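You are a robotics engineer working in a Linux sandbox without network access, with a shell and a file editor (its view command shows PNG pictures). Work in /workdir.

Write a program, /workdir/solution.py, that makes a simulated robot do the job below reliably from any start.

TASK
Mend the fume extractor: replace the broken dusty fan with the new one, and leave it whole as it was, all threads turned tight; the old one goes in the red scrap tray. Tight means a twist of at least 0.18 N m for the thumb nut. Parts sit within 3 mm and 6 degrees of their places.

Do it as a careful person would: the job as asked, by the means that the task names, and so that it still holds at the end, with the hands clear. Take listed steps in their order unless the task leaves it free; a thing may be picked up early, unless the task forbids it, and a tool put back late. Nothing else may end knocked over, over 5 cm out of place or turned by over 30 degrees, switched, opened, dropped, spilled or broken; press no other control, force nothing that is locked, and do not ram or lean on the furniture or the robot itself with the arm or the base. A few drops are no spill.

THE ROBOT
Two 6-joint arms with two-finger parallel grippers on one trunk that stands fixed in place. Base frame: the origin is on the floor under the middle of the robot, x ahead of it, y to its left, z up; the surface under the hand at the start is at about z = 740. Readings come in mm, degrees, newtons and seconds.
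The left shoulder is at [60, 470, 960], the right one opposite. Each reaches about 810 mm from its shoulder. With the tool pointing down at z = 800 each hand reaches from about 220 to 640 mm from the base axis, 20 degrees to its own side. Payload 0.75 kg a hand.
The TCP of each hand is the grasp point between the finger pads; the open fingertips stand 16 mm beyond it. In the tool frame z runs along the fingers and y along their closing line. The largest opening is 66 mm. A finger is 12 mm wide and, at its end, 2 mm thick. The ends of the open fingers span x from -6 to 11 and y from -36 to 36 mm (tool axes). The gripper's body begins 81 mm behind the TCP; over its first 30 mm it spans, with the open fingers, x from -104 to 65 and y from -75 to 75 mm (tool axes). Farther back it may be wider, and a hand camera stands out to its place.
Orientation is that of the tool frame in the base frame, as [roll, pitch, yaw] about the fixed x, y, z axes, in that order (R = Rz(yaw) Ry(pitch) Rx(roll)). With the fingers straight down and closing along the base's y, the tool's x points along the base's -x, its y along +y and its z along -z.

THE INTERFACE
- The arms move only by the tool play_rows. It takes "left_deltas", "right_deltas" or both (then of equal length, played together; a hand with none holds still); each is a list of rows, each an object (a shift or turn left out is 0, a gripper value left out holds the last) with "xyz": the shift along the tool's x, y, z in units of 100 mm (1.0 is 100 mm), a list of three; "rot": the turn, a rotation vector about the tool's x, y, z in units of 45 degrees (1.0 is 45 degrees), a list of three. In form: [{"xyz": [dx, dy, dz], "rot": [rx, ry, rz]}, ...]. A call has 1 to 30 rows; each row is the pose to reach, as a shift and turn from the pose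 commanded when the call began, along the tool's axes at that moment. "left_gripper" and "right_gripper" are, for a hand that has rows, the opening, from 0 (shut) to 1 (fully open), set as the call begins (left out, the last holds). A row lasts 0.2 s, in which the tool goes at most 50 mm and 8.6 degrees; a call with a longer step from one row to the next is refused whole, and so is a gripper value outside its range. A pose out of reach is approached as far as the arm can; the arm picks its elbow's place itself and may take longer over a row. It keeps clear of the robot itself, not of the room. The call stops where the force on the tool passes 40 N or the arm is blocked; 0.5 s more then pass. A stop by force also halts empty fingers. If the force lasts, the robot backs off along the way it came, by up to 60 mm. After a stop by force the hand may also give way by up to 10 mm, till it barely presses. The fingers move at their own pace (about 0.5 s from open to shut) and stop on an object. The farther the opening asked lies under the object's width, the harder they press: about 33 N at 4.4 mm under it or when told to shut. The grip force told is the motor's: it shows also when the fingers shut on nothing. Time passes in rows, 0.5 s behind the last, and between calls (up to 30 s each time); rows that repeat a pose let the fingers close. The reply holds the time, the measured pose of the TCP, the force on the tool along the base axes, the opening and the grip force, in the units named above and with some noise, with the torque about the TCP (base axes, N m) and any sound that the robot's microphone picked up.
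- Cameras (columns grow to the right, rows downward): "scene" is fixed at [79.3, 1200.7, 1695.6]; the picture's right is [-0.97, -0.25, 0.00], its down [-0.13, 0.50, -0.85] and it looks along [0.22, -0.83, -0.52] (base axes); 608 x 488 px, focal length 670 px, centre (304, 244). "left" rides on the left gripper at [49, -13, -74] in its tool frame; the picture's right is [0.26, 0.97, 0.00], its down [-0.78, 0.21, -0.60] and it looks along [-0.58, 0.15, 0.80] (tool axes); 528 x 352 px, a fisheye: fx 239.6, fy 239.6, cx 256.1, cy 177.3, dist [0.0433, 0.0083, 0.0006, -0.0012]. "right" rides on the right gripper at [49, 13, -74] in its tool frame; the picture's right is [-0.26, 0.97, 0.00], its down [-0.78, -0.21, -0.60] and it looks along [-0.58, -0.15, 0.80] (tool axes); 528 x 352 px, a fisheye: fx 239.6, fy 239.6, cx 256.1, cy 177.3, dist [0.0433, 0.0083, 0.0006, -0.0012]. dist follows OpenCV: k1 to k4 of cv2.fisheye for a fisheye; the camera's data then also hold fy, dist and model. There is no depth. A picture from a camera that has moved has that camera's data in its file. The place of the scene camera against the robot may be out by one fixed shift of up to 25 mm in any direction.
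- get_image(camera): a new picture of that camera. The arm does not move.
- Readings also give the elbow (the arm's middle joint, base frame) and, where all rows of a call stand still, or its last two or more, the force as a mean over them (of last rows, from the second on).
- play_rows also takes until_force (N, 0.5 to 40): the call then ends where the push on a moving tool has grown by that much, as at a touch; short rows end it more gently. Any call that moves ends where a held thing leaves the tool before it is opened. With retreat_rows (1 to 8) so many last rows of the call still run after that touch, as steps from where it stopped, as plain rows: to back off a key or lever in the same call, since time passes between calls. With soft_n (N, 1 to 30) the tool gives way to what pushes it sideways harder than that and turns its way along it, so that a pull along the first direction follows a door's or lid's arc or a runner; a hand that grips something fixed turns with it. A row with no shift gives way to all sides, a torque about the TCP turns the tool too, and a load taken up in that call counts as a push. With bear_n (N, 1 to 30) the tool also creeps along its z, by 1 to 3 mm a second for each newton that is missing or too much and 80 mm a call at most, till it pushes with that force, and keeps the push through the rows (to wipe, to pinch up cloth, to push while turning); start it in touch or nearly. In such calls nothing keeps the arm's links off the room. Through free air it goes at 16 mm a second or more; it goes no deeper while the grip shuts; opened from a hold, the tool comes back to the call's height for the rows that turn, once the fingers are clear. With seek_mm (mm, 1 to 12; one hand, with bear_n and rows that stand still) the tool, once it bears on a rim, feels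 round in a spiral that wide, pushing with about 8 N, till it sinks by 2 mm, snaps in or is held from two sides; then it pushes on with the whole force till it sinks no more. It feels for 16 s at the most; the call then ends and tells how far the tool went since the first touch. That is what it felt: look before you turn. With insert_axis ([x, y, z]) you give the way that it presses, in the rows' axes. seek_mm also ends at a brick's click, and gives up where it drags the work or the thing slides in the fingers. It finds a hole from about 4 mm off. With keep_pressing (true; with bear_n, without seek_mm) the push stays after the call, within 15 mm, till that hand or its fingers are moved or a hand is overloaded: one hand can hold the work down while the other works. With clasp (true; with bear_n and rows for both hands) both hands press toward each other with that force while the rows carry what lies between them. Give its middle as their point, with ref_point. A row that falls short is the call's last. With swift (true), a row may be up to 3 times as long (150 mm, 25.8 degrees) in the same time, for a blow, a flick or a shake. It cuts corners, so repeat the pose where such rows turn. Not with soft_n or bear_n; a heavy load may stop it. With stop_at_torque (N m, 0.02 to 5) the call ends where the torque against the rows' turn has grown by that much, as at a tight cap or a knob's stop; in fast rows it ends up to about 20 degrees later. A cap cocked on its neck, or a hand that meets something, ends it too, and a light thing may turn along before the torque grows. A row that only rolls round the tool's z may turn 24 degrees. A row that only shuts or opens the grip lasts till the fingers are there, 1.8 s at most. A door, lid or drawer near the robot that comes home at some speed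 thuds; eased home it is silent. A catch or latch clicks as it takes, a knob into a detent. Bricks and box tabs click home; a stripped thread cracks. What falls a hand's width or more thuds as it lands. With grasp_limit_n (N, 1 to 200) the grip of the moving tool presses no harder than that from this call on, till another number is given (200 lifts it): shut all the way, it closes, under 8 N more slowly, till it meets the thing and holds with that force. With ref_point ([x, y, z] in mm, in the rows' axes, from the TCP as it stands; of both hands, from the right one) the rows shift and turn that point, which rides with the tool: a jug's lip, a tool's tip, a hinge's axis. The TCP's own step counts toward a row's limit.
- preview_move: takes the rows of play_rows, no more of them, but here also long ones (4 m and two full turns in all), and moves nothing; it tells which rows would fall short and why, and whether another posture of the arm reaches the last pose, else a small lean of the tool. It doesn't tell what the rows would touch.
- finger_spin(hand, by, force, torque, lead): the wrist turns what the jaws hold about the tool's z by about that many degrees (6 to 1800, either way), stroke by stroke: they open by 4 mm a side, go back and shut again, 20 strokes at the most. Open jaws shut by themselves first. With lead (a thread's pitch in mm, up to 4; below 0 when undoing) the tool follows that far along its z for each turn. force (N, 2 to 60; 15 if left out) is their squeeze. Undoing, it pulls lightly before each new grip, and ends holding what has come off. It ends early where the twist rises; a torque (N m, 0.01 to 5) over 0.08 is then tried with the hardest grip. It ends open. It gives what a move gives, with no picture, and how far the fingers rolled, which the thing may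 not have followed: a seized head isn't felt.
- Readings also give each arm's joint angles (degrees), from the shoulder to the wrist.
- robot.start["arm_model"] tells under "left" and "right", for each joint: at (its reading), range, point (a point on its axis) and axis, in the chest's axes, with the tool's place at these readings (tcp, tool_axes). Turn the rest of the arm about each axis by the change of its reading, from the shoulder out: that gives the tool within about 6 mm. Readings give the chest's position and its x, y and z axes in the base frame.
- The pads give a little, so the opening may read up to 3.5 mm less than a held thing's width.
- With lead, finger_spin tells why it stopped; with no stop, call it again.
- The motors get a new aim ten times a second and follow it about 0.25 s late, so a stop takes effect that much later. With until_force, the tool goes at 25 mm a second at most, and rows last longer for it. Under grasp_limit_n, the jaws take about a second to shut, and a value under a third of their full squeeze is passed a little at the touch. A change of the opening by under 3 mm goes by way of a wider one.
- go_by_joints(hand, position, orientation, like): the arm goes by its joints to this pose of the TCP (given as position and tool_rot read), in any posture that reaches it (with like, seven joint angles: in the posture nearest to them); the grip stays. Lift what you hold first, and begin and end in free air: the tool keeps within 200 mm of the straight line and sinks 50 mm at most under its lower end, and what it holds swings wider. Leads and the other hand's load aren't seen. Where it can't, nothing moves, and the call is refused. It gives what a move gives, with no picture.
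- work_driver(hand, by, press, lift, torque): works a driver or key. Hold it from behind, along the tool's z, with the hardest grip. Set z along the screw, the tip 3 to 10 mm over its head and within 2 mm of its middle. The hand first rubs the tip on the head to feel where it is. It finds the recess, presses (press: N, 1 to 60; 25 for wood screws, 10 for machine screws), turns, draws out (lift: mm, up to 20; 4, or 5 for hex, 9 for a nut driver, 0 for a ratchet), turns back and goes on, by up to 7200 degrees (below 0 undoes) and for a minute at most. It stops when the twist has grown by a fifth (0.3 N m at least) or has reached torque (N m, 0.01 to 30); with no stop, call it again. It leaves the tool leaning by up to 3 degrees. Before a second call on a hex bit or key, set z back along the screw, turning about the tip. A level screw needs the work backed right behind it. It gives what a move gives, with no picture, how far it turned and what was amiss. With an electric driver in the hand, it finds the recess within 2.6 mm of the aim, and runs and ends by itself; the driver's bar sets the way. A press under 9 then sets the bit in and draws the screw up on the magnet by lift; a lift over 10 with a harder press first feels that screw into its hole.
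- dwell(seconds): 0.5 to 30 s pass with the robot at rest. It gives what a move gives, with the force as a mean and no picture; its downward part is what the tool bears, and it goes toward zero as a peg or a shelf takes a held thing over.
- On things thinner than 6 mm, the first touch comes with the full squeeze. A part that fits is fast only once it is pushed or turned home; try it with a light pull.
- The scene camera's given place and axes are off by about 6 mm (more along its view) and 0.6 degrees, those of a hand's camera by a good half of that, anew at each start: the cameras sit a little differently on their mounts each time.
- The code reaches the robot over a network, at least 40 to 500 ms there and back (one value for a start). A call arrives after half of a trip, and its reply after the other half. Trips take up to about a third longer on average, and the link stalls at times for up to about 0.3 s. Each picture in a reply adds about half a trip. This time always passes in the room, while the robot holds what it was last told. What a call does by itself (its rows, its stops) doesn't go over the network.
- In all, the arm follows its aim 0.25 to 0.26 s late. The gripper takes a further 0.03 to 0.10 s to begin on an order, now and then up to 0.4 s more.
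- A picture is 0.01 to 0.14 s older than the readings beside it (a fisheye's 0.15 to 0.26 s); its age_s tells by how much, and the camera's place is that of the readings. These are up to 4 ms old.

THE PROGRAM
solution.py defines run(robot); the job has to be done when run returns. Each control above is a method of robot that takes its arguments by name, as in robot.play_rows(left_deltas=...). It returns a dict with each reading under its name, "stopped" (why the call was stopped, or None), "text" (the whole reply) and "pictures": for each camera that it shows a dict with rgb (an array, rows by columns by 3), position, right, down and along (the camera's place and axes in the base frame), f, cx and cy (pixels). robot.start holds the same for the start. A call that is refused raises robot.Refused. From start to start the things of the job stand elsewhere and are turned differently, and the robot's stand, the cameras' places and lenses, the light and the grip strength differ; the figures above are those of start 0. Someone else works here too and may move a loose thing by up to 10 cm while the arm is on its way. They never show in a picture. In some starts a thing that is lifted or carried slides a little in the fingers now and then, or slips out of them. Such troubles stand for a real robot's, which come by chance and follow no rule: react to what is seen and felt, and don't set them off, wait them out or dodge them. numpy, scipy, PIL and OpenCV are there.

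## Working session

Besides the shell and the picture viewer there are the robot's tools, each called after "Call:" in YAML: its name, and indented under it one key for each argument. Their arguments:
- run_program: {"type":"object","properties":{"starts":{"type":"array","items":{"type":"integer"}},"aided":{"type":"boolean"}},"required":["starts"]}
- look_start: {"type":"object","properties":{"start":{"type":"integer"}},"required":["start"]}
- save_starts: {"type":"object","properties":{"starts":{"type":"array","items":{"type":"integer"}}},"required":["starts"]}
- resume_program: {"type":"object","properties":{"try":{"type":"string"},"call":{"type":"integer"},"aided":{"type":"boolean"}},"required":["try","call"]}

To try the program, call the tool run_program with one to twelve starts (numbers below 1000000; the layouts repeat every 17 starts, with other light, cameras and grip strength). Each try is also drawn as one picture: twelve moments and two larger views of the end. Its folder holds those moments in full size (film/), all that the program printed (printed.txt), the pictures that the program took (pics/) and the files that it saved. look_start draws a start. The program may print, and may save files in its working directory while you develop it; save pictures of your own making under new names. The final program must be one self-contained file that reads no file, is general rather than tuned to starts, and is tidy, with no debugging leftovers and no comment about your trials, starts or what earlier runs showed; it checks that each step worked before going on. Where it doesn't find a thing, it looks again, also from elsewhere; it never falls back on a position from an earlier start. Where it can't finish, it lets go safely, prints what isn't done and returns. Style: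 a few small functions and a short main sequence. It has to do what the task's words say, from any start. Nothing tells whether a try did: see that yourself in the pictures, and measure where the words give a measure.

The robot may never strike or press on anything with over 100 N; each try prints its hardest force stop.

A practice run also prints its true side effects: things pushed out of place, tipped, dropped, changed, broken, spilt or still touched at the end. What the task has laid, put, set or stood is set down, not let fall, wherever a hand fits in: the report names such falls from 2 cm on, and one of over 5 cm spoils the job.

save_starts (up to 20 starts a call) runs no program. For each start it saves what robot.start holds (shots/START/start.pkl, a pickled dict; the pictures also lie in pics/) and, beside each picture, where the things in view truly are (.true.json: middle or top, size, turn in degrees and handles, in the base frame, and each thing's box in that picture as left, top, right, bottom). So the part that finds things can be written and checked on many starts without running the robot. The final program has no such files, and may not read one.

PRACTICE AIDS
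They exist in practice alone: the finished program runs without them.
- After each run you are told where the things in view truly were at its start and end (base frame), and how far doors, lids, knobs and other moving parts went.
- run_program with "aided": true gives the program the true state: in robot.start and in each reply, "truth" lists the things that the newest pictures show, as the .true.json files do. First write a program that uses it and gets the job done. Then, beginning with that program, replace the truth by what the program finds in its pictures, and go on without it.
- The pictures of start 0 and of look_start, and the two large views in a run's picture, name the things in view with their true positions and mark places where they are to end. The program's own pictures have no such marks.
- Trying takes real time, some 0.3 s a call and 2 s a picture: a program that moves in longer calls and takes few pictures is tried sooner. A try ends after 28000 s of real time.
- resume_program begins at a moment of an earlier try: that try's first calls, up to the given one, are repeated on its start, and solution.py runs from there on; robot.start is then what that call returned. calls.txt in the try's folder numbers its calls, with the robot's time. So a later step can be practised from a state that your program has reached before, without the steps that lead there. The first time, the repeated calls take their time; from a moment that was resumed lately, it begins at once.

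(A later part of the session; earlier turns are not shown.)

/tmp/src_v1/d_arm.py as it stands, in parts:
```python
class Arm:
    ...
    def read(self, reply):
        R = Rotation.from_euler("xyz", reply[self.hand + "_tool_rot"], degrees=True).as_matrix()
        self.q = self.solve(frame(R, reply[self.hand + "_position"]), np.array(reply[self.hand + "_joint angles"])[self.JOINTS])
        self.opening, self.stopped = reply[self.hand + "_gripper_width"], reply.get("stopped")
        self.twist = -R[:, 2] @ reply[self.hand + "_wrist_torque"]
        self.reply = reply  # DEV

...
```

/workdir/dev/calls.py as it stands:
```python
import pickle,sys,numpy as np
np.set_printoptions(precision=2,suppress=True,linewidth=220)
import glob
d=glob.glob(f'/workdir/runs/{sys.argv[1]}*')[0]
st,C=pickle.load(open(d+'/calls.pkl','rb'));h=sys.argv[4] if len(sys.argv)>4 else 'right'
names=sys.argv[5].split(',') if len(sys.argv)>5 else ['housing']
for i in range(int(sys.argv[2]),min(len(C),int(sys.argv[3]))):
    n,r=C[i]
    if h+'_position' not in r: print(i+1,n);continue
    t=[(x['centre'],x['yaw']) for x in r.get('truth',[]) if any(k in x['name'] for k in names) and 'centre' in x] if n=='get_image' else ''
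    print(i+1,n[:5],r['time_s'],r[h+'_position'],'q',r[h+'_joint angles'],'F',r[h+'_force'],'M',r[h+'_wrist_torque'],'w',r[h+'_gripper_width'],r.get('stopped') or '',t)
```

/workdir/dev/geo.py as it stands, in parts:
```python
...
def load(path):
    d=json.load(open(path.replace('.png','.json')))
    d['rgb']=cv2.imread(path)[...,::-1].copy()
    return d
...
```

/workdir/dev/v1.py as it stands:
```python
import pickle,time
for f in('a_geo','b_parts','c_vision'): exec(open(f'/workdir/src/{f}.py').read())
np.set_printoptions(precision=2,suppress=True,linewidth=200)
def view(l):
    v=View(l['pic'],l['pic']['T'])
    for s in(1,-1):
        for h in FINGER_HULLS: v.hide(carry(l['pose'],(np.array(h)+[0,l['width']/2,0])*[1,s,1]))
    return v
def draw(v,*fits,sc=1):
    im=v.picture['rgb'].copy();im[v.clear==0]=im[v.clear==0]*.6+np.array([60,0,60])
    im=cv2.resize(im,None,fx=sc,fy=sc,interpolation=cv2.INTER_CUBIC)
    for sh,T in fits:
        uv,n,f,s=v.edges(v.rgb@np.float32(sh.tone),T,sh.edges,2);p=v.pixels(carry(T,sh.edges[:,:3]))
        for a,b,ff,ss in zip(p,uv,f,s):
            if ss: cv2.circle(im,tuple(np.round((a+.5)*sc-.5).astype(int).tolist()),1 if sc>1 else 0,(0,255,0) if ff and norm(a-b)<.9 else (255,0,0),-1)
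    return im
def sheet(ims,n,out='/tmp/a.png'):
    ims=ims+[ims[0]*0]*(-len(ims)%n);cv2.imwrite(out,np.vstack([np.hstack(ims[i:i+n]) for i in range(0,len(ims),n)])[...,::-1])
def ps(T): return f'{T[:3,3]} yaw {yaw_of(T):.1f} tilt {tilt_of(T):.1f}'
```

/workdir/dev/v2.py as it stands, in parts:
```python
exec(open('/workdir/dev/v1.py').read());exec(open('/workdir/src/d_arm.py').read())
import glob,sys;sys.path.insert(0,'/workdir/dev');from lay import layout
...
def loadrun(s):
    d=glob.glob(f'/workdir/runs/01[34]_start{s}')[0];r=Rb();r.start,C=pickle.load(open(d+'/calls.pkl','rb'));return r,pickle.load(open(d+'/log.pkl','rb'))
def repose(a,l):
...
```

Call:
run_program:
  starts: [0]
  aided: true

```text
start 0: the program ran to its end; ended at 1288 s after 927 calls; force stops 0; side effects: none; picture: runs/016_start0/film.png
truly, at the start (base frame, mm): extractor housing middle [449.0, -167.0, 789.0], turned -81.0 degrees; new fan middle [275.0, -235.0, 758.0], turned 161.0 degrees; carbon filter middle [449.0, -167.0, 805.0], turned -81.0 degrees; extractor grille middle [449.0, -167.0, 828.0], turned -81.0 degrees; thumb nut middle [439.0, -105.0, 829.0], turned -81.0 degrees; thumb nut middle [458.0, -228.0, 829.0], turned -81.0 degrees; scrap top [375.0, 46.0, 744.0], turned -95.0 degrees; red scrap tray middle [375.0, 46.0, 755.0], turned -95.0 degrees; leaflet middle [657.0, -20.0, 873.0], turned -97.0 degrees; green plug middle [384.0, 396.0, 746.0], turned -90.0 degrees
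truly, at the end (base frame, mm): extractor housing middle [447.0, -167.0, 789.0], turned -80.0 degrees; new fan middle [447.0, -167.0, 772.0], turned -170.0 degrees; carbon filter middle [446.0, -166.0, 805.0], turned -80.0 degrees; extractor grille middle [447.0, -167.0, 828.0], turned -80.0 degrees; thumb nut middle [435.0, -106.0, 829.0], turned -91.0 degrees; thumb nut middle [458.0, -228.0, 829.0], turned -81.0 degrees; broken dusty fan middle [372.0, 53.0, 762.0], turned -97.0 degrees; scrap top [375.0, 47.0, 744.0], turned -95.0 degrees; red scrap tray middle [375.0, 47.0, 755.0], turned -95.0 degrees; leaflet middle [657.0, -20.0, 873.0], turned -97.0 degrees; green plug middle [384.0, 396.0, 746.0], turned -90.0 degrees; yellow plug middle [384.0, 510.0, 746.0], turned -90.0 degrees
Stopped: a thumb nut is not where it was. Not done: tighten thumb nut, stow.
```

```bash
cd /workdir; cut -c1-200 runs/016_start0/log.txt | awk 'NR>16' | head -330
```

```text
[46] sight thumb nut [ 457.32 -227.58  836.6 ] yaw -81.8 tilt 0.0 0.45
[48]   gripped [0.65 0.48 1.16] [ 0.12 -0.08 -0.25 -0.06  0.07  0.19]
[49] stroke 0.89 -0.04 None [1.84 0.23 1.53] [ 0.16 -0.1  -0.14  0.12  0.15 -0.94]
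[54] sight thumb nut [ 457.41 -227.71  837.45] yaw -81.9 tilt 0.0 0.50
[57]   gripped [ 0.32  0.16 -0.32] [-0.15 -0.1   0.09  0.03 -0.16  0.01]
[58] stroke 1.77 -0.06 None [0.62 0.05 0.27] [-0.12 -0.02  0.07  0.06 -0.1  -0.55]
[63] sight thumb nut [ 457.41 -227.71  837.45] yaw -81.9 tilt 0.0 0.00
[63] TROUBLE a thumb nut is not where it was
[69] sight extractor [ 448.57 -166.41  822.15] yaw -81.8 tilt 0.0 0.82
[76] sight thumb nut [ 458.07 -227.41  839.15] yaw -82.1 tilt 0.0 0.56
[78]   gripped [ 0.47  0.32 -0.98] [ 0.07 -0.24  0.02  0.2  -0.04 -0.02]
[79] stroke 2.66 0.02 None [ 0.67 -0.45 -0.37] [ 0.19 -0.14 -0.03  0.14 -0.08 -0.73]
[84] sight thumb nut [ 457.88 -227.71  840.32] yaw -82.1 tilt 0.0 0.55
[86]   gripped [0.35 0.49 0.54] [-0.14 -0.19  0.03  0.11 -0.03 -0.12]
[87] stroke 3.55 -0.03 None [ 0.86 -0.21  1.06] [-0.01 -0.11  0.01  0.05 -0.01 -1.02]
[92] sight thumb nut [ 457.45 -227.75  841.15] yaw -82.2 tilt 0.0 0.75
[94]   gripped [ 0.04 -0.35 -0.55] [ 0.17 -0.15  0.02 -0.03  0.07  0.23]
[95] stroke 4.43 -0.03 None [ 0.12 -0.35  0.03] [ 0.14 -0.13  0.12  0.06 -0.09 -0.8 ]
[100] sight thumb nut [ 457.71 -227.93  841.95] yaw -82.2 tilt 0.0 0.61
[102]   gripped [-0.55 -0.72  0.35] [-0.12 -0.07  0.01 -0.08 -0.05  0.09]
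[103] stroke 5.32 -0.04 None [-0.66 -0.31  1.05] [-0.16 -0.05  0.13 -0.07 -0.22 -0.93]
[108] sight thumb nut [ 457.44 -228.07  841.93] yaw -82.2 tilt 0.0 0.53
[110]   gripped [ 0.02  0.27 -0.95] [ 0.08 -0.17  0.09  0.04 -0.15 -0.17]
[111] stroke 6.21 -0.04 None [ 0.53  0.33 -0.48] [ 0.07 -0.07  0.02  0.17  0.06 -0.83]
[116] sight thumb nut [ 458.21 -227.55  842.28] yaw -82.3 tilt 0.0 0.56
[118]   gripped [-0.35 -0.63 -0.53] [-0.14 -0.1  -0.03  0.02  0.02 -0.14]
[119] stroke 7.09 0.01 None [-0.27 -0.65 -0.56] [-0.18 -0.11 -0.02  0.16  0.03 -0.72]
[121] STEP lift_out thumb nut
[134] park thumb nut [ 436.   -516.    755.31] yaw 0.0 tilt 0.0
[137] sight extractor [ 448.64 -166.69  821.98] yaw -81.6 tilt 0.0 0.80
[138] plan thumb nut 0 roll -7.10 -6.98 [ 436.   -516.    755.31] yaw -120.0 tilt 0.0
[142] sight thumb nut [ 457.66 -228.92  842.31] yaw -81.6 tilt 0.0 0.52
[149]   held [ 0.8  -0.08 -5.39] yaw -120.1 tilt 2.6 0.58
[153]   held [ 0.84  0.07 -5.59] yaw -120.0 tilt 2.6 0.62
[153] lowered thumb nut [-0.37  1.13 -0.17] yaw -0.1 tilt 1.0
[157] sight thumb nut [ 436.98 -516.17  755.66] yaw -120.1 tilt 0.0 0.56
[157] STEP unscrew thumb nut
[161] sight extractor [ 448.69 -166.89  822.11] yaw -81.5 tilt 0.0 0.81
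[168] sight thumb nut [ 439.18 -105.38  836.31] yaw -81.5 tilt 0.0 0.45
[170]   gripped [ 0.07 -0.25 -1.01] [-0.08 -0.15  0.01  0.26  0.03  0.03]
[171] stroke 0.89 -0.05 None [-0.1  -0.   -0.44] [ 0.   -0.14  0.11 -0.04 -0.11 -0.75]
[177] sight thumb nut [ 439.57 -104.84  838.62] yaw -81.6 tilt 0.0 0.61
[180]   gripped [ 0.31  0.29 -0.7 ] [-0.04 -0.27  0.09 -0.04 -0.28  0.18]
[181] stroke 1.77 -0.05 None [ 0.6  -0.21 -0.2 ] [ 0.03 -0.19  0.04 -0.05 -0.29 -0.42]
[186] sight thumb nut [ 439.57 -104.84  838.62] yaw -81.6 tilt 0.0 0.00
[186] TROUBLE a thumb nut is not where it was
[192] sight extractor [ 448.72 -166.96  822.13] yaw -81.7 tilt 0.0 0.80
[199] sight thumb nut [ 439.73 -104.54  840.08] yaw -81.6 tilt 0.0 0.59
[203]   gripped [-0.29  0.35 -0.09] [ 0.08 -0.12 -0.34  0.19  0.12 -0.24]
[204] stroke 2.66 -0.02 None [ 0.09 -0.14  0.51] [ 0.15 -0.1  -0.25  0.21 -0.04 -0.25]
[209] sight thumb nut [ 438.61 -104.99  839.66] yaw -81.5 tilt 0.0 0.42
[209] TROUBLE a thumb nut is not where it was
[215] sight extractor [ 448.34 -166.4   821.98] yaw -81.4 tilt 0.0 0.83
[221] sight thumb nut [ 438.66 -104.71  840.31] yaw -81.4 tilt 0.0 0.44
[221] TROUBLE a thumb nut is not where it was
[227] sight extractor [ 448.33 -166.61  821.93] yaw -81.4 tilt 0.0 0.83
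[234] sight thumb nut [ 438.3  -105.08  839.72] yaw -81.4 tilt 0.0 0.53
[236]   gripped [ 0.64  0.53 -0.64] [-0.02 -0.26  0.04 -0.19  0.23  0.1 ]
[237] stroke 3.55 -0.01 None [0.83 0.42 0.04] [-0.03 -0.17  0.01 -0.09  0.25 -0.92]
[242] sight thumb nut [ 438.58 -105.2   840.62] yaw -81.6 tilt 0.0 0.47
[244]   gripped [ 0.24  0.35 -0.65] [ 0.1  -0.37  0.21 -0.08  0.08  0.05]
[245] stroke 4.44 -0.01 None [ 0.33  0.4  -0.09] [ 0.04 -0.2   0.01  0.1   0.31 -0.77]
[250] sight thumb nut [ 438.69 -104.42  841.78] yaw -81.7 tilt 0.0 0.48
[252]   gripped [ 0.22 -0.28 -0.2 ] [-0.05 -0.25 -0.03  0.2   0.31 -0.17]
[253] stroke 5.32 -0.09 None [ 0.32 -0.36  0.42] [-0.01 -0.25  0.1   0.13  0.13 -0.57]
[258] sight thumb nut [ 438.78 -104.69  843.08] yaw -81.7 tilt 0.0 0.72
[260]   gripped [-0.08  0.01  1.24] [-0.03 -0.12 -0.14  0.09  0.36 -0.04]
[261] stroke 6.21 -0.04 None [0.24 0.41 1.66] [ 0.   -0.17  0.03  0.01  0.28 -0.55]
[266] sight thumb nut [ 439.16 -104.13  844.13] yaw -81.7 tilt 0.0 0.64
[268]   gripped [-0.46 -0.33 -1.23] [-0.04 -0.02 -0.32  0.12  0.4   0.12]
[269] stroke 7.10 0.01 None [-0.54 -0.22 -1.2 ] [-0.01 -0.   -0.34  0.01  0.42 -0.7 ]
[271] STEP lift_out thumb nut
[284] park thumb nut [ 480.   -360.    755.31] yaw 0.0 tilt 0.0
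[287] sight extractor [ 448.14 -166.37  822.04] yaw -81.3 tilt 0.0 0.82
[288] plan thumb nut 0 roll -9.74 -0.32 [ 480.   -360.    755.31] yaw -120.0 tilt 0.0
[291] sight thumb nut [ 439.03 -104.73  843.25] yaw -81.3 tilt 0.0 0.59
[299]   >> play_rows ['stopped in row 9 (right hand): the held thing left the tool; the commanded pose is now the measured one']
[299] TROUBLE the thumb nut slipped out of the fingers
[315] park thumb nut [ 444.   -436.    755.31] yaw 0.0 tilt 0.0
[319] sight thumb nut [ 477.42 -359.93  766.26] yaw -125.6 tilt 0.0 0.22
[322] search thumb nut [ 483.71 -360.11  746.01] yaw -120.4 tilt 5.5 0.55
[325] confirm thumb nut [ 482.95 -359.65  749.36] yaw -120.4 tilt 5.1 0.56
[327] sight thumb nut [ 482.75 -359.35  749.11] yaw -120.3 tilt 0.0 0.53
[328] plan thumb nut 0 roll 0.02 -9.94 [ 444.   -436.    755.31] yaw -120.0 tilt 0.0
[331] sight thumb nut [ 481.56 -359.26  753.91] yaw -120.3 tilt 0.0 0.44
[334] sight thumb nut [ 483.12 -359.01  748.5 ] yaw -120.4 tilt 0.0 0.53
[334] plan thumb nut 0 roll 0.12 -9.94 [ 444.   -436.    755.31] yaw -120.0 tilt 0.0
[337] sight thumb nut [ 481.34 -359.29  754.65] yaw -120.4 tilt 0.0 0.72
[345]   held [-1.16 -0.09 -4.45] yaw -135.3 tilt 3.2 0.59
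[349]   held [-0.73 -0.19 -5.87] yaw -135.2 tilt 1.5 0.67
[349] lowered thumb nut [-1.96  0.   -1.19] yaw -0.0 tilt 3.1
[353] sight thumb nut [ 445.46 -434.5   754.96] yaw -119.9 tilt 0.0 0.64
[353] STEP lift_out grille
[366] park grille [ 288.   -564.    744.31] yaw 0.0 tilt 0.0
[371] sight extractor [ 448.19 -166.37  821.97] yaw -81.2 tilt 0.0 0.85
[372] plan grille 0 roll -0.72 7.59 [ 288.   -564.    744.31] yaw -150.0 tilt 0.0
[375] sight grille [ 448.26 -166.39  822.11] yaw -81.3 tilt 0.0 0.81
[385]   held [ -0.71  -0.03 -20.23] yaw -120.9 tilt 0.4 0.82
[389]   held [ -0.69  -0.33 -20.08] yaw -121.2 tilt 2.1 0.78
[389] lowered grille [-4.06 -2.52  0.15] yaw -1.6 tilt 0.7
[393] sight grille [ 289.99 -559.53  744.47] yaw -151.5 tilt 0.0 0.89
[393] STEP lift_out filter
[407] park filter [ 304.   -384.    750.81] yaw 0.0 tilt 0.0
[411] sight extractor [ 448.24 -166.23  821.97] yaw -81.1 tilt 0.0 0.81
[412] plan filter 0 roll -60.89 -10.58 [ 304.   -384.    750.81] yaw -150.0 tilt 0.0
[416] sight filter [ 447.99 -165.92  803.28] yaw -81.1 tilt 0.0 0.77
[427]   held [  1.29   0.29 -17.98] yaw 180.0 tilt 1.3 0.66
[431]   held [  1.27   0.11 -17.89] yaw 179.8 tilt 1.9 0.65
[431] lowered filter [-1.27  0.38 -0.92] yaw 0.1 tilt 0.8
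[435] sight filter [ 306.57 -384.06  750.1 ] yaw -149.9 tilt 0.0 0.75
[435] STEP scrap old fan
[440] sight extractor [ 448.34 -165.98  822.09] yaw -81.1 tilt 0.0 0.64
[443] sight scrap tray [376.99  48.16 770.4 ] yaw 84.2 tilt 0.0 0.89
[444] plan old fan 8 roll -16.85 20.33 [376.99  48.16 769.4 ] yaw -95.8 tilt 0.0
[448] sight old fan [ 448.67 -166.28  779.15] yaw -81.3 tilt 0.0 0.81
[457] sight scrap tray [367.52  50.52 770.22] yaw 84.6 tilt 0.0 0.41
[459] sight scrap tray [367.73  50.54 770.25] yaw 85.0 tilt 0.0 0.40
[462] sight scrap tray [376.58  50.11 771.09] yaw 83.9 tilt 0.0 0.58
[467]   held [ -1.72  -0.05 -17.69] yaw -135.0 tilt 8.1 0.72
[471]   held [ -1.77  -0.02 -17.64] yaw -135.0 tilt 8.8 0.74
[471] lowered old fan [-1.36  1.55  1.07] yaw -0.1 tilt 0.3
[475] sight old fan [374.24  54.7  770.16] yaw -97.2 tilt 0.0 0.70
[475] placed old fan [-6.23 -3.4   0.77] yaw -1.4 tilt 0.0
[476] STEP fit new fan
[481] sight extractor [ 448.45 -166.43  822.04] yaw -81.0 tilt 0.0 0.63
[482] plan new fan 0 roll 22.81 -15.96 [ 448.45 -166.43  779.04] yaw 9.0 tilt 0.0
[486] sight new fan [ 273.84 -233.6   765.54] yaw -19.9 tilt 0.0 0.65
[494] sight extractor [ 448.56 -166.35  822.26] yaw -81.1 tilt 0.0 0.72
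[498]   held [  0.98  -0.13 -18.87] yaw -45.1 tilt 0.0 0.59
[505]   held [  0.76  -0.13 -18.54] yaw -45.1 tilt 0.1 0.71
[505] lowered new fan [ 0.99  0.25 -0.31] yaw -0.1 tilt 0.1
[509] sight new fan [ 449.1  -166.38  778.54] yaw 8.9 tilt 0.0 0.72
[509] placed new fan [ 0.64 -0.06 -0.5 ] yaw -0.1 tilt 0.0
[509] STEP fit filter
[512] sight extractor [ 448.61 -166.38  821.84] yaw -81.0 tilt 0.0 0.64
[513] plan filter 0 roll -10.83 -60.97 [ 448.61 -166.38  803.04] yaw -81.0 tilt 0.0
[517] sight filter [ 306.36 -383.86  750.08] yaw -149.9 tilt 0.0 0.75
[526] sight extractor [ 447.09 -167.04  823.01] yaw -81.2 tilt 0.0 0.71
[530]   held [ -0.01  -0.15 -17.49] yaw -180.0 tilt 0.1 0.58
[537]   held [  0.1   -0.06 -17.36] yaw -180.0 tilt 0.4 0.60
[537] lowered filter [0.01 0.46 0.37] yaw 0.0 tilt 0.3
[541] sight filter [ 448.29 -166.1   803.49] yaw -81.2 tilt 0.0 0.76
[541] placed filter [-0.33 -0.28  0.44] yaw -0.2 tilt 0.0
[541] STEP fit grille
[545] sight extractor [ 448.34 -166.56  821.93] yaw -81.1 tilt 0.0 0.79
[546] plan grille 0 roll 10.26 -0.85 [ 448.34 -166.56  821.93] yaw -81.1 tilt 0.0
[551] sight grille [ 273.79 -575.28  747.32] yaw -152.7 tilt 0.0 0.18
[554] sight grille [ 273.43 -576.43  744.9 ] yaw -151.2 tilt 0.0 0.28
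[557] search grille [ 272.71 -650.85  743.74] yaw -151.7 tilt 0.0 0.91
[561] confirm grille [ 272.29 -649.8   745.01] yaw -151.6 tilt 0.0 0.90
[563] sight grille [ 272.31 -649.77  744.96] yaw -151.6 tilt 0.0 0.90
[563] plan grille 0 roll -8.64 -0.85 [ 448.34 -166.56  821.93] yaw -81.1 tilt 0.0
[566] sight grille [ 272.52 -649.68  745.27] yaw -151.6 tilt 0.0 0.88
[575] sight extractor [ 448.78 -166.2   820.53] yaw -81.6 tilt 0.0 0.63
[578]   held [  0.97  -0.12 -25.73] yaw -123.2 tilt 0.4 0.81
[584]   go 5 0.73 [ 0.98 -0.26  1.06] 3.00
[589]   held [  0.88  -0.09 -25.61] yaw -123.5 tilt 0.5 0.85
[589] lowered grille [0.63 0.59 0.22] yaw 0.0 tilt 0.0
[593] sight grille [ 449.07 -167.31  822.05] yaw -81.2 tilt 0.0 0.80
[593] placed grille [0.85 0.61 0.12] yaw -0.1 tilt 0.0
[593] STEP fit thumb nut
[597] sight extractor [ 449.05 -167.45  822.07] yaw -81.1 tilt 0.0 0.81
[598] plan thumb nut 0 roll -6.92 -7.71 [ 458.65 -228.7   843.27] yaw -81.1 tilt 0.0
[603] sight thumb nut [ 437.15 -516.32  755.42] yaw -120.0 tilt 0.0 0.53
[612] sight extractor [ 448.82 -167.55  821.68] yaw -81.0 tilt 0.0 0.86
[615]   held [ 0.8  -0.11 -5.78] yaw -120.4 tilt 2.9 0.61
[621]   held [ 0.96 -0.15 -6.06] yaw -120.3 tilt 3.1 0.66
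[621] lowered thumb nut [-0.45  0.35 -1.63] yaw -0.1 tilt 0.6
[625] sight thumb nut [ 458.3  -228.56  843.76] yaw -81.0 tilt 0.0 0.61
[625] placed thumb nut [-0.19 -0.32  0.49] yaw 0.0 tilt 0.0
[625] STEP tighten thumb nut
[628] sight extractor [ 449.34 -167.46  822.11] yaw -80.9 tilt 0.0 0.81
[634] sight thumb nut [ 457.83 -227.91  842.17] yaw -80.9 tilt 0.0 0.59
[637]   gripped [ 0.1   0.04 -1.31] [ 0.03  0.8   0.58  0.69 -0.24 -0.43]
[638] stroke 5.11 0.06 None [ 0.03 -0.26 -2.69] [0.09 0.72 0.43 0.59 0.   0.44]
[643] sight thumb nut [ 458.09 -227.77  842.2 ] yaw -81.0 tilt 0.0 0.64
[645]   gripped [ 0.98 -0.02 -0.3 ] [-0.27  0.8   0.63  0.54 -0.06 -0.7 ]
[646] stroke 4.23 0.02 None [ 0.56  0.22 -1.01] [-0.16  0.81  0.46  0.08  0.14  0.58]
[651] sight thumb nut [ 458.35 -227.86  841.98] yaw -81.2 tilt 0.0 0.62
[653]   gripped [-0.37 -0.36 -0.23] [ 0.08  0.87  0.5   0.64 -0.08 -0.48]
[654] stroke 3.34 0.00 None [-0.45 -0.45 -1.1 ] [ 0.13  0.77  0.49  0.5  -0.04  0.31]
[659] sight thumb nut [ 457.97 -228.1   840.26] yaw -81.2 tilt 0.0 0.55
[662]   gripped [ 0.28 -0.09 -0.54] [ 0.1   0.93  0.48  0.69 -0.17 -0.49]
[663] stroke 2.45 0.01 None [-0.1   0.01 -1.22] [ 0.1   0.92  0.35  0.58 -0.03  0.33]
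[668] sight thumb nut [ 457.87 -228.23  839.15] yaw -81.2 tilt 0.0 0.56
[670]   gripped [-0.54 -0.35 -0.91] [-0.29  0.99  0.22  0.29  0.11 -0.43]
[671] stroke 1.57 0.01 None [-0.11 -0.36 -1.79] [-0.24  0.86  0.25  0.19  0.23  0.05]
[676] sight thumb nut [ 457.81 -227.87  838.63] yaw -81.0 tilt 0.0 0.45
[678]   gripped [ 0.19 -0.44 -1.22] [-0.09  0.9   0.33  0.62 -0.   -0.6 ]
[679] stroke 0.68 0.05 None [ 0.25 -0.42 -2.17] [0.02 0.83 0.25 0.32 0.18 0.51]
[684] sight thumb nut [ 457.34 -228.24  835.87] yaw -81.0 tilt 0.0 0.41
[684] TROUBLE a thumb nut is not where it was
[690] sight extractor [ 449.42 -167.85  822.14] yaw -81.3 tilt 0.0 0.82
[697] sight thumb nut [ 457.97 -228.22  837.76] yaw -81.3 tilt 0.0 0.58
[699]   gripped [ 0.04 -0.26 -0.3 ] [ 0.07  0.91  0.46  0.67 -0.12 -0.27]
[700]   >> play_rows ['stopped in row 24 (right hand): the torque grew by the amount asked; the commanded pose is now the measured one']
[700] stroke -0.08 -0.25 stopped in row 24 (right hand): the torque grew by the amount asked; the commanded pose is now the measured one [-0.18  0.85 -1.44] [0. 0. 0. 0. 0. 0.]
[707] sight thumb nut [ 457.84 -228.54  836.79] yaw -81.3 tilt 0.0 0.53
[711]   gripped [-1.03 -0.54  0.34] [-0.15  0.93  0.21  0.09 -0.28  0.98]
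[712] stroke -0.08 0.38 None [-1.03 -0.53  0.44] [-0.15  0.92  0.24  0.09 -0.33  2.58]
[714] firm 0 [0.33 0.44]
[714] tight -0.08 -0.55
[716] STEP fit thumb nut
[719] sight extractor [ 449.17 -167.68  822.04] yaw -81.7 tilt 0.0 0.79
[720] plan thumb nut 0 roll 5.15 5.41 [ 440.2  -106.33  843.24] yaw -81.7 tilt 0.0
[724] sight thumb nut [ 445.11 -434.59  755.13] yaw -119.9 tilt 0.0 0.70
[731] sight extractor [ 448.87 -167.89  821.57] yaw -81.6 tilt 0.0 0.84
[735]   held [-0.35 -0.03 -1.77] yaw -120.3 tilt 5.8 0.58
[741]   go 5 0.73 [1.14 0.85 2.28] 0.31
[744]   held [ 1.35 -0.03 -2.37] yaw -120.7 tilt 14.9 0.56
[744] lowered thumb nut [-2.91  3.71 10.15] yaw -0.4 tilt 8.1
[748]   held [ 1.7   0.04 -1.98] yaw -120.8 tilt 20.4 0.56
[752]   held [ 2.44 -0.33 -3.  ] yaw -120.6 tilt 22.3 0.61
[752] lowered thumb nut [-0.58  2.69 10.52] yaw 0.2 tilt 1.2
[756]   held [ 2.65 -0.34 -3.22] yaw -120.5 tilt 22.0 0.61
[762]   held [ 3.11 -0.54 -4.09] yaw -120.9 tilt 23.9 0.65
[762] lowered thumb nut [-0.92  0.49 -0.35] yaw -0.4 tilt 1.8
[766] sight thumb nut [ 439.5  -105.64  843.59] yaw -82.0 tilt 0.0 0.67
[766] placed thumb nut [-0.78 -0.59  0.35] yaw -0.3 tilt 0.0
[766] STEP tighten thumb nut
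[769] sight extractor [ 449.17 -167.66  822.08] yaw -81.8 tilt 0.0 0.82
[775] sight thumb nut [ 438.67 -105.4   842.36] yaw -81.9 tilt 0.0 0.61
[779]   gripped [0.85 0.02 0.34] [-0.19  1.1  -0.26  0.57  0.07  0.48]
[780] stroke 5.11 0.03 None [ 0.86  0.02 -0.55] [-0.18  1.04 -0.34  0.53  0.22  0.87]
[785] sight thumb nut [ 439.11 -105.11  841.94] yaw -81.9 tilt 0.0 0.45
[787]   gripped [-0.13 -0.38  0.77] [-0.29  1.17 -0.36  0.2   0.11  0.48]
[788] stroke 4.23 0.03 None [-1.37 -0.66 -0.35] [-0.41  1.07 -0.39  0.34 -0.11  1.32]
[793] sight thumb nut [ 438.01 -105.04  841.7 ] yaw -81.8 tilt 0.0 0.56
[795]   gripped [ 0.36  0.58 -0.83] [-0.11  1.05 -0.12  0.78 -0.14  0.25]
[796] stroke 3.34 0.02 None [-0.02  0.58 -1.91] [-0.11  1.05 -0.34  0.68  0.11  1.06]
[801] sight thumb nut [ 437.71 -104.88  840.41] yaw -81.7 tilt 0.0 0.50
[803]   gripped [ 0.19 -0.4   0.38] [-0.31  1.2  -0.25  0.56 -0.05  0.23]
[804] stroke 2.45 -0.01 None [ 0.41 -0.2  -0.71] [-0.29  1.08 -0.24  0.5   0.09  1.15]
[809] sight thumb nut [ 437.21 -105.16  838.53] yaw -81.8 tilt 0.0 0.55
[813]   gripped [0.62 0.08 1.1 ] [-0.19  1.29 -0.51  0.58  0.08  0.62]
[814] stroke 1.56 0.01 None [0.62 0.09 0.01] [-0.18  1.13 -0.43  0.54  0.05  1.12]
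[819] sight thumb nut [ 438.41 -104.7   839.21] yaw -82.0 tilt 0.0 0.55
[823]   gripped [ 0.74  0.23 -0.89] [-0.2   1.17 -0.38  0.46  0.11  0.23]
[824] stroke 0.68 0.02 None [ 0.17  1.25 -1.56] [-0.28  1.05 -0.29  0.3   0.13  1.29]
[829] sight thumb nut [ 437.87 -104.77  837.71] yaw -82.0 tilt 0.0 0.62
[831]   gripped [ 0.36 -0.22  0.26] [-0.21  1.16 -0.35  0.49  0.14  0.37]
[832]   >> play_rows ['stopped in row 26 (right hand): the torque grew by the amount asked; the commanded pose is now the measured one']
[832] stroke -0.13 -0.28 stopped in row 26 (right hand): the torque grew by the amount asked; the commanded pose is now the measured one [ 0.55 -0.9  -0.63] [0. 0. 0. 0. 0. 0.]
[839] sight thumb nut [ 438.94 -104.45  835.41] yaw -82.0 tilt 0.0 0.23
[839] TROUBLE a thumb nut is not where it was
[845] sight extractor [ 448.59 -167.2   822.04] yaw -81.1 tilt 0.0 0.82
[852] sight thumb nut [ 437.95 -105.04  836.38] yaw -81.1 tilt 0.0 0.61
[856]   gripped [ 0.13 -0.16  0.82] [-0.21  0.96  0.17  0.18 -0.15  0.89]
[857]   >> play_rows ['stopped in row 3 (right hand): the torque grew by the amount asked; the commanded pose is now the measured one']
[857] stroke -0.14 -0.42 stopped in row 3 (right hand): the torque grew by the amount asked; the commanded pose is now the measured one [ 0.03 -0.15  0.83] [0. 0. 0. 0. 0. 0.]
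[864] sight thumb nut [ 438.79 -104.22  835.13] yaw -81.1 tilt 0.0 0.38
[864] TROUBLE a thumb nut is not where it was
[870] sight extractor [ 448.58 -167.38  822.06] yaw -81.1 tilt 0.0 0.83
[877] sight thumb nut [ 437.65 -105.1   835.72] yaw -81.1 tilt 0.0 0.48
[880]   gripped [ 1.31  0.25 -0.17] [ 0.01  1.06  0.48  0.22 -0.38  1.48]
[881]   >> play_rows ['stopped in row 3 (right hand): the torque grew by the amount asked; the commanded pose is now the measured one']
[881] stroke -0.17 -0.20 stopped in row 3 (right hand): the torque grew by the amount asked; the commanded pose is now the measured one [ 2.77  0.78 -0.58] [0. 0. 0. 0. 0. 0.]
[888] sight thumb nut [ 438.03 -104.2   834.75] yaw -81.1 tilt 0.0 0.33
[888] TROUBLE a thumb nut is not where it was
[893] sight extractor [ 448.24 -167.49  821.98] yaw -80.7 tilt 0.0 0.83
[901] sight thumb nut [ 436.99 -104.77  836.1 ] yaw -80.8 tilt 0.0 0.59
[903]   gripped [ 0.45 -0.23 -0.36] [ 0.13  1.07 -0.07  0.14 -0.15  1.08]
[904]   >> play_rows ['stopped in row 3 (right hand): the torque grew by the amount asked; the commanded pose is now the measured one']
[904] stroke -0.20 -0.21 stopped in row 3 (right hand): the torque grew by the amount asked; the commanded pose is now the measured one [ 0.98  0.44 -0.47] [0. 0. 0. 0. 0. 0.]
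[911] sight thumb nut [ 436.3  -104.34  835.59] yaw -80.8 tilt 0.0 0.44
[911] TROUBLE a thumb nut is not where it was
[917] sight extractor [ 447.38 -167.22  821.99] yaw -80.1 tilt 0.0 0.82
[924] sight thumb nut [ 435.17 -104.96  835.74] yaw -80.1 tilt 0.0 0.39
[924] TROUBLE a thumb nut is not where it was
[927] cpu 45.89
```

```bash
cd /workdir; cat > dev/pics.py <<'E'
import sys,glob
exec(open('/workdir/dev/v1.py').read())
d=glob.glob(f'/workdir/runs/{sys.argv[1]}*')[0]
L={l['call']:l for l in pickle.load(open(d+'/log.pkl','rb'))}
ims=[]
crop=sys.argv[2]=='c'
for c in sys.argv[3:]:
    im=L[int(c)]['pic']['rgb'].copy()
    if crop: im=cv2.resize(im[100:260,190:380],None,fx=2,fy=2,interpolation=cv2.INTER_CUBIC)
    cv2.putText(im,c,(5,20),0,.6,(255,255,0),2);ims.append(im)
sheet(ims,4 if crop else 3)
E
python3 dev/pics.py 016 c 46 63 92 186 209 258 331 337 615 744 762 684 839 864 888 924; python3 dev/calls.py 016 294 306
```

```text
295 play_ 446.0 [439.0, -100.9, 847.4] q [45.8, 41.6, 0.0, 67.4, -4.2, 70.6, -7.4] F [1.6, 1.3, 13.9] M [-0.13, 0.27, -0.03] w 25.0  
296 play_ 447.5 [438.6, -102.0, 854.8] q [45.7, 41.6, 0.0, 66.0, -4.2, 73.0, -7.4] F [2.6, 1.8, -6.0] M [0.16, -0.14, 0.02] w 25.0  
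297 play_ 448.7 [436.6, -104.4, 862.2] q [45.6, 41.2, 0.0, 65.2, -4.1, 75.2, -7.7] F [-1.0, -0.5, -2.9] M [0.06, -0.12, 0.0] w 25.0  
298 play_ 451.3 [483.4, -356.6, 868.1] q [16.5, 23.5, 0.0, 95.2, -3.9, 61.2, 1.9] F [6.3, 1.2, -0.5] M [0.01, 0.05, -0.02] w 24.7  
299 play_ 453.9 [480.9, -356.8, 775.3] q [16.5, 33.4, 0.0, 99.1, -4.0, 47.6, 2.3] F [-3.1, 0.2, 0.9] M [0.05, -0.13, 0.0] w 0.2 stopped in row 9 (right hand): the held thing left the tool; the commanded pose is now the measured one 
300 play_ 455.0 [481.1, -356.7, 775.5] q [16.5, 33.4, 0.0, 99.0, -4.0, 47.7, 2.3] F [-3.0, -0.6, -0.8] M [0.02, -0.14, 0.0] w 0.2  
301 play_ 456.4 [481.3, -356.6, 775.6] q [16.5, 33.4, 0.0, 99.0, -4.0, 47.7, 2.3] F [-1.7, -1.3, 0.0] M [0.06, -0.03, 0.0] w 41.7  
302 play_ 459.1 [486.9, -356.3, 881.0] q [16.5, 22.4, 0.0, 94.3, -3.9, 62.2, 2.3] F [-0.2, -0.5, -2.8] M [0.1, -0.14, -0.03] w 41.7  
303 play_ 460.3 [484.9, -357.6, 876.3] q [16.4, 22.5, 0.0, 95.0, -3.9, 61.6, 2.2] F [0.9, 1.4, 2.2] M [-0.03, 0.13, 0.0] w 41.7  
304 play_ 463.1 [274.8, -263.4, 1055.2] q [47.1, -12.4, 0.0, 104.7, -4.8, 86.5, 47.9] F [-0.4, -0.6, -3.3] M [0.14, -0.08, 0.03] w 41.7  
305 dwell 464.2 [274.6, -263.2, 1055.9] q [47.2, -12.5, 0.0, 104.5, -4.8, 86.6, 47.9] F [-0.2, 0.3, -3.5] M [0.12, -0.06, 0.03] w 41.7  
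306 get_image
```

View /tmp/a.png

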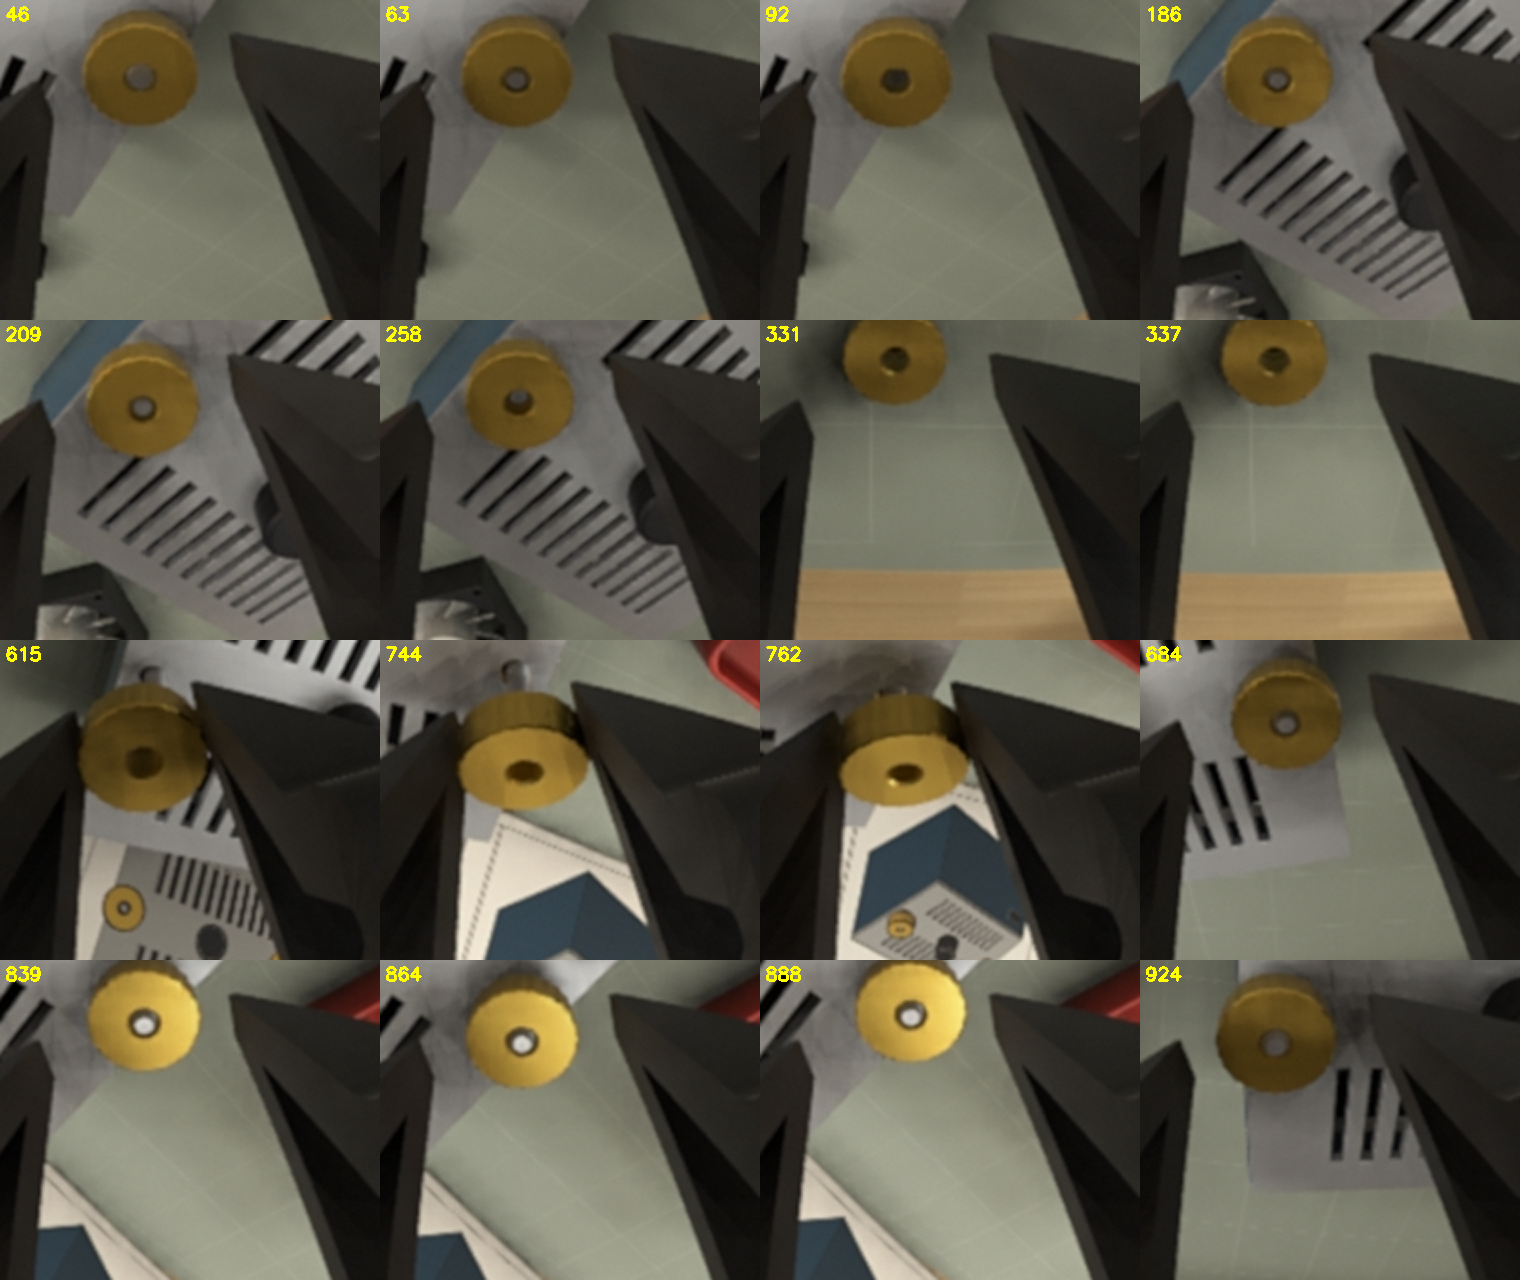

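```bash
cd /workdir; cat > dev/n1.py <<'E'
import sys,glob,re
exec(open('/workdir/dev/v1.py').read())
d='/workdir/runs/016_start0'
L={l['call']:l for l in pickle.load(open(d+'/log.pkl','rb'))}
ims=[]
for c in (46,63,209,839,331,684):
    v=view(L[c]);rgb=v.rgb
    for k,t in enumerate((rgb@np.float32([0,1,-1.4])*1.5+100,100*np.log((rgb[...,1]+8)/(rgb[...,2]+8))+60,rgb.mean(2)*1.5)):
        im=np.uint8(np.clip(t,0,255));im=cv2.resize(im[85:185,210:310],None,fx=3,fy=3,interpolation=cv2.INTER_CUBIC);ims.append(np.dstack([im]*3))
sheet(ims,6)
E
python3 dev/n1.py
```

```text
(no output)
```

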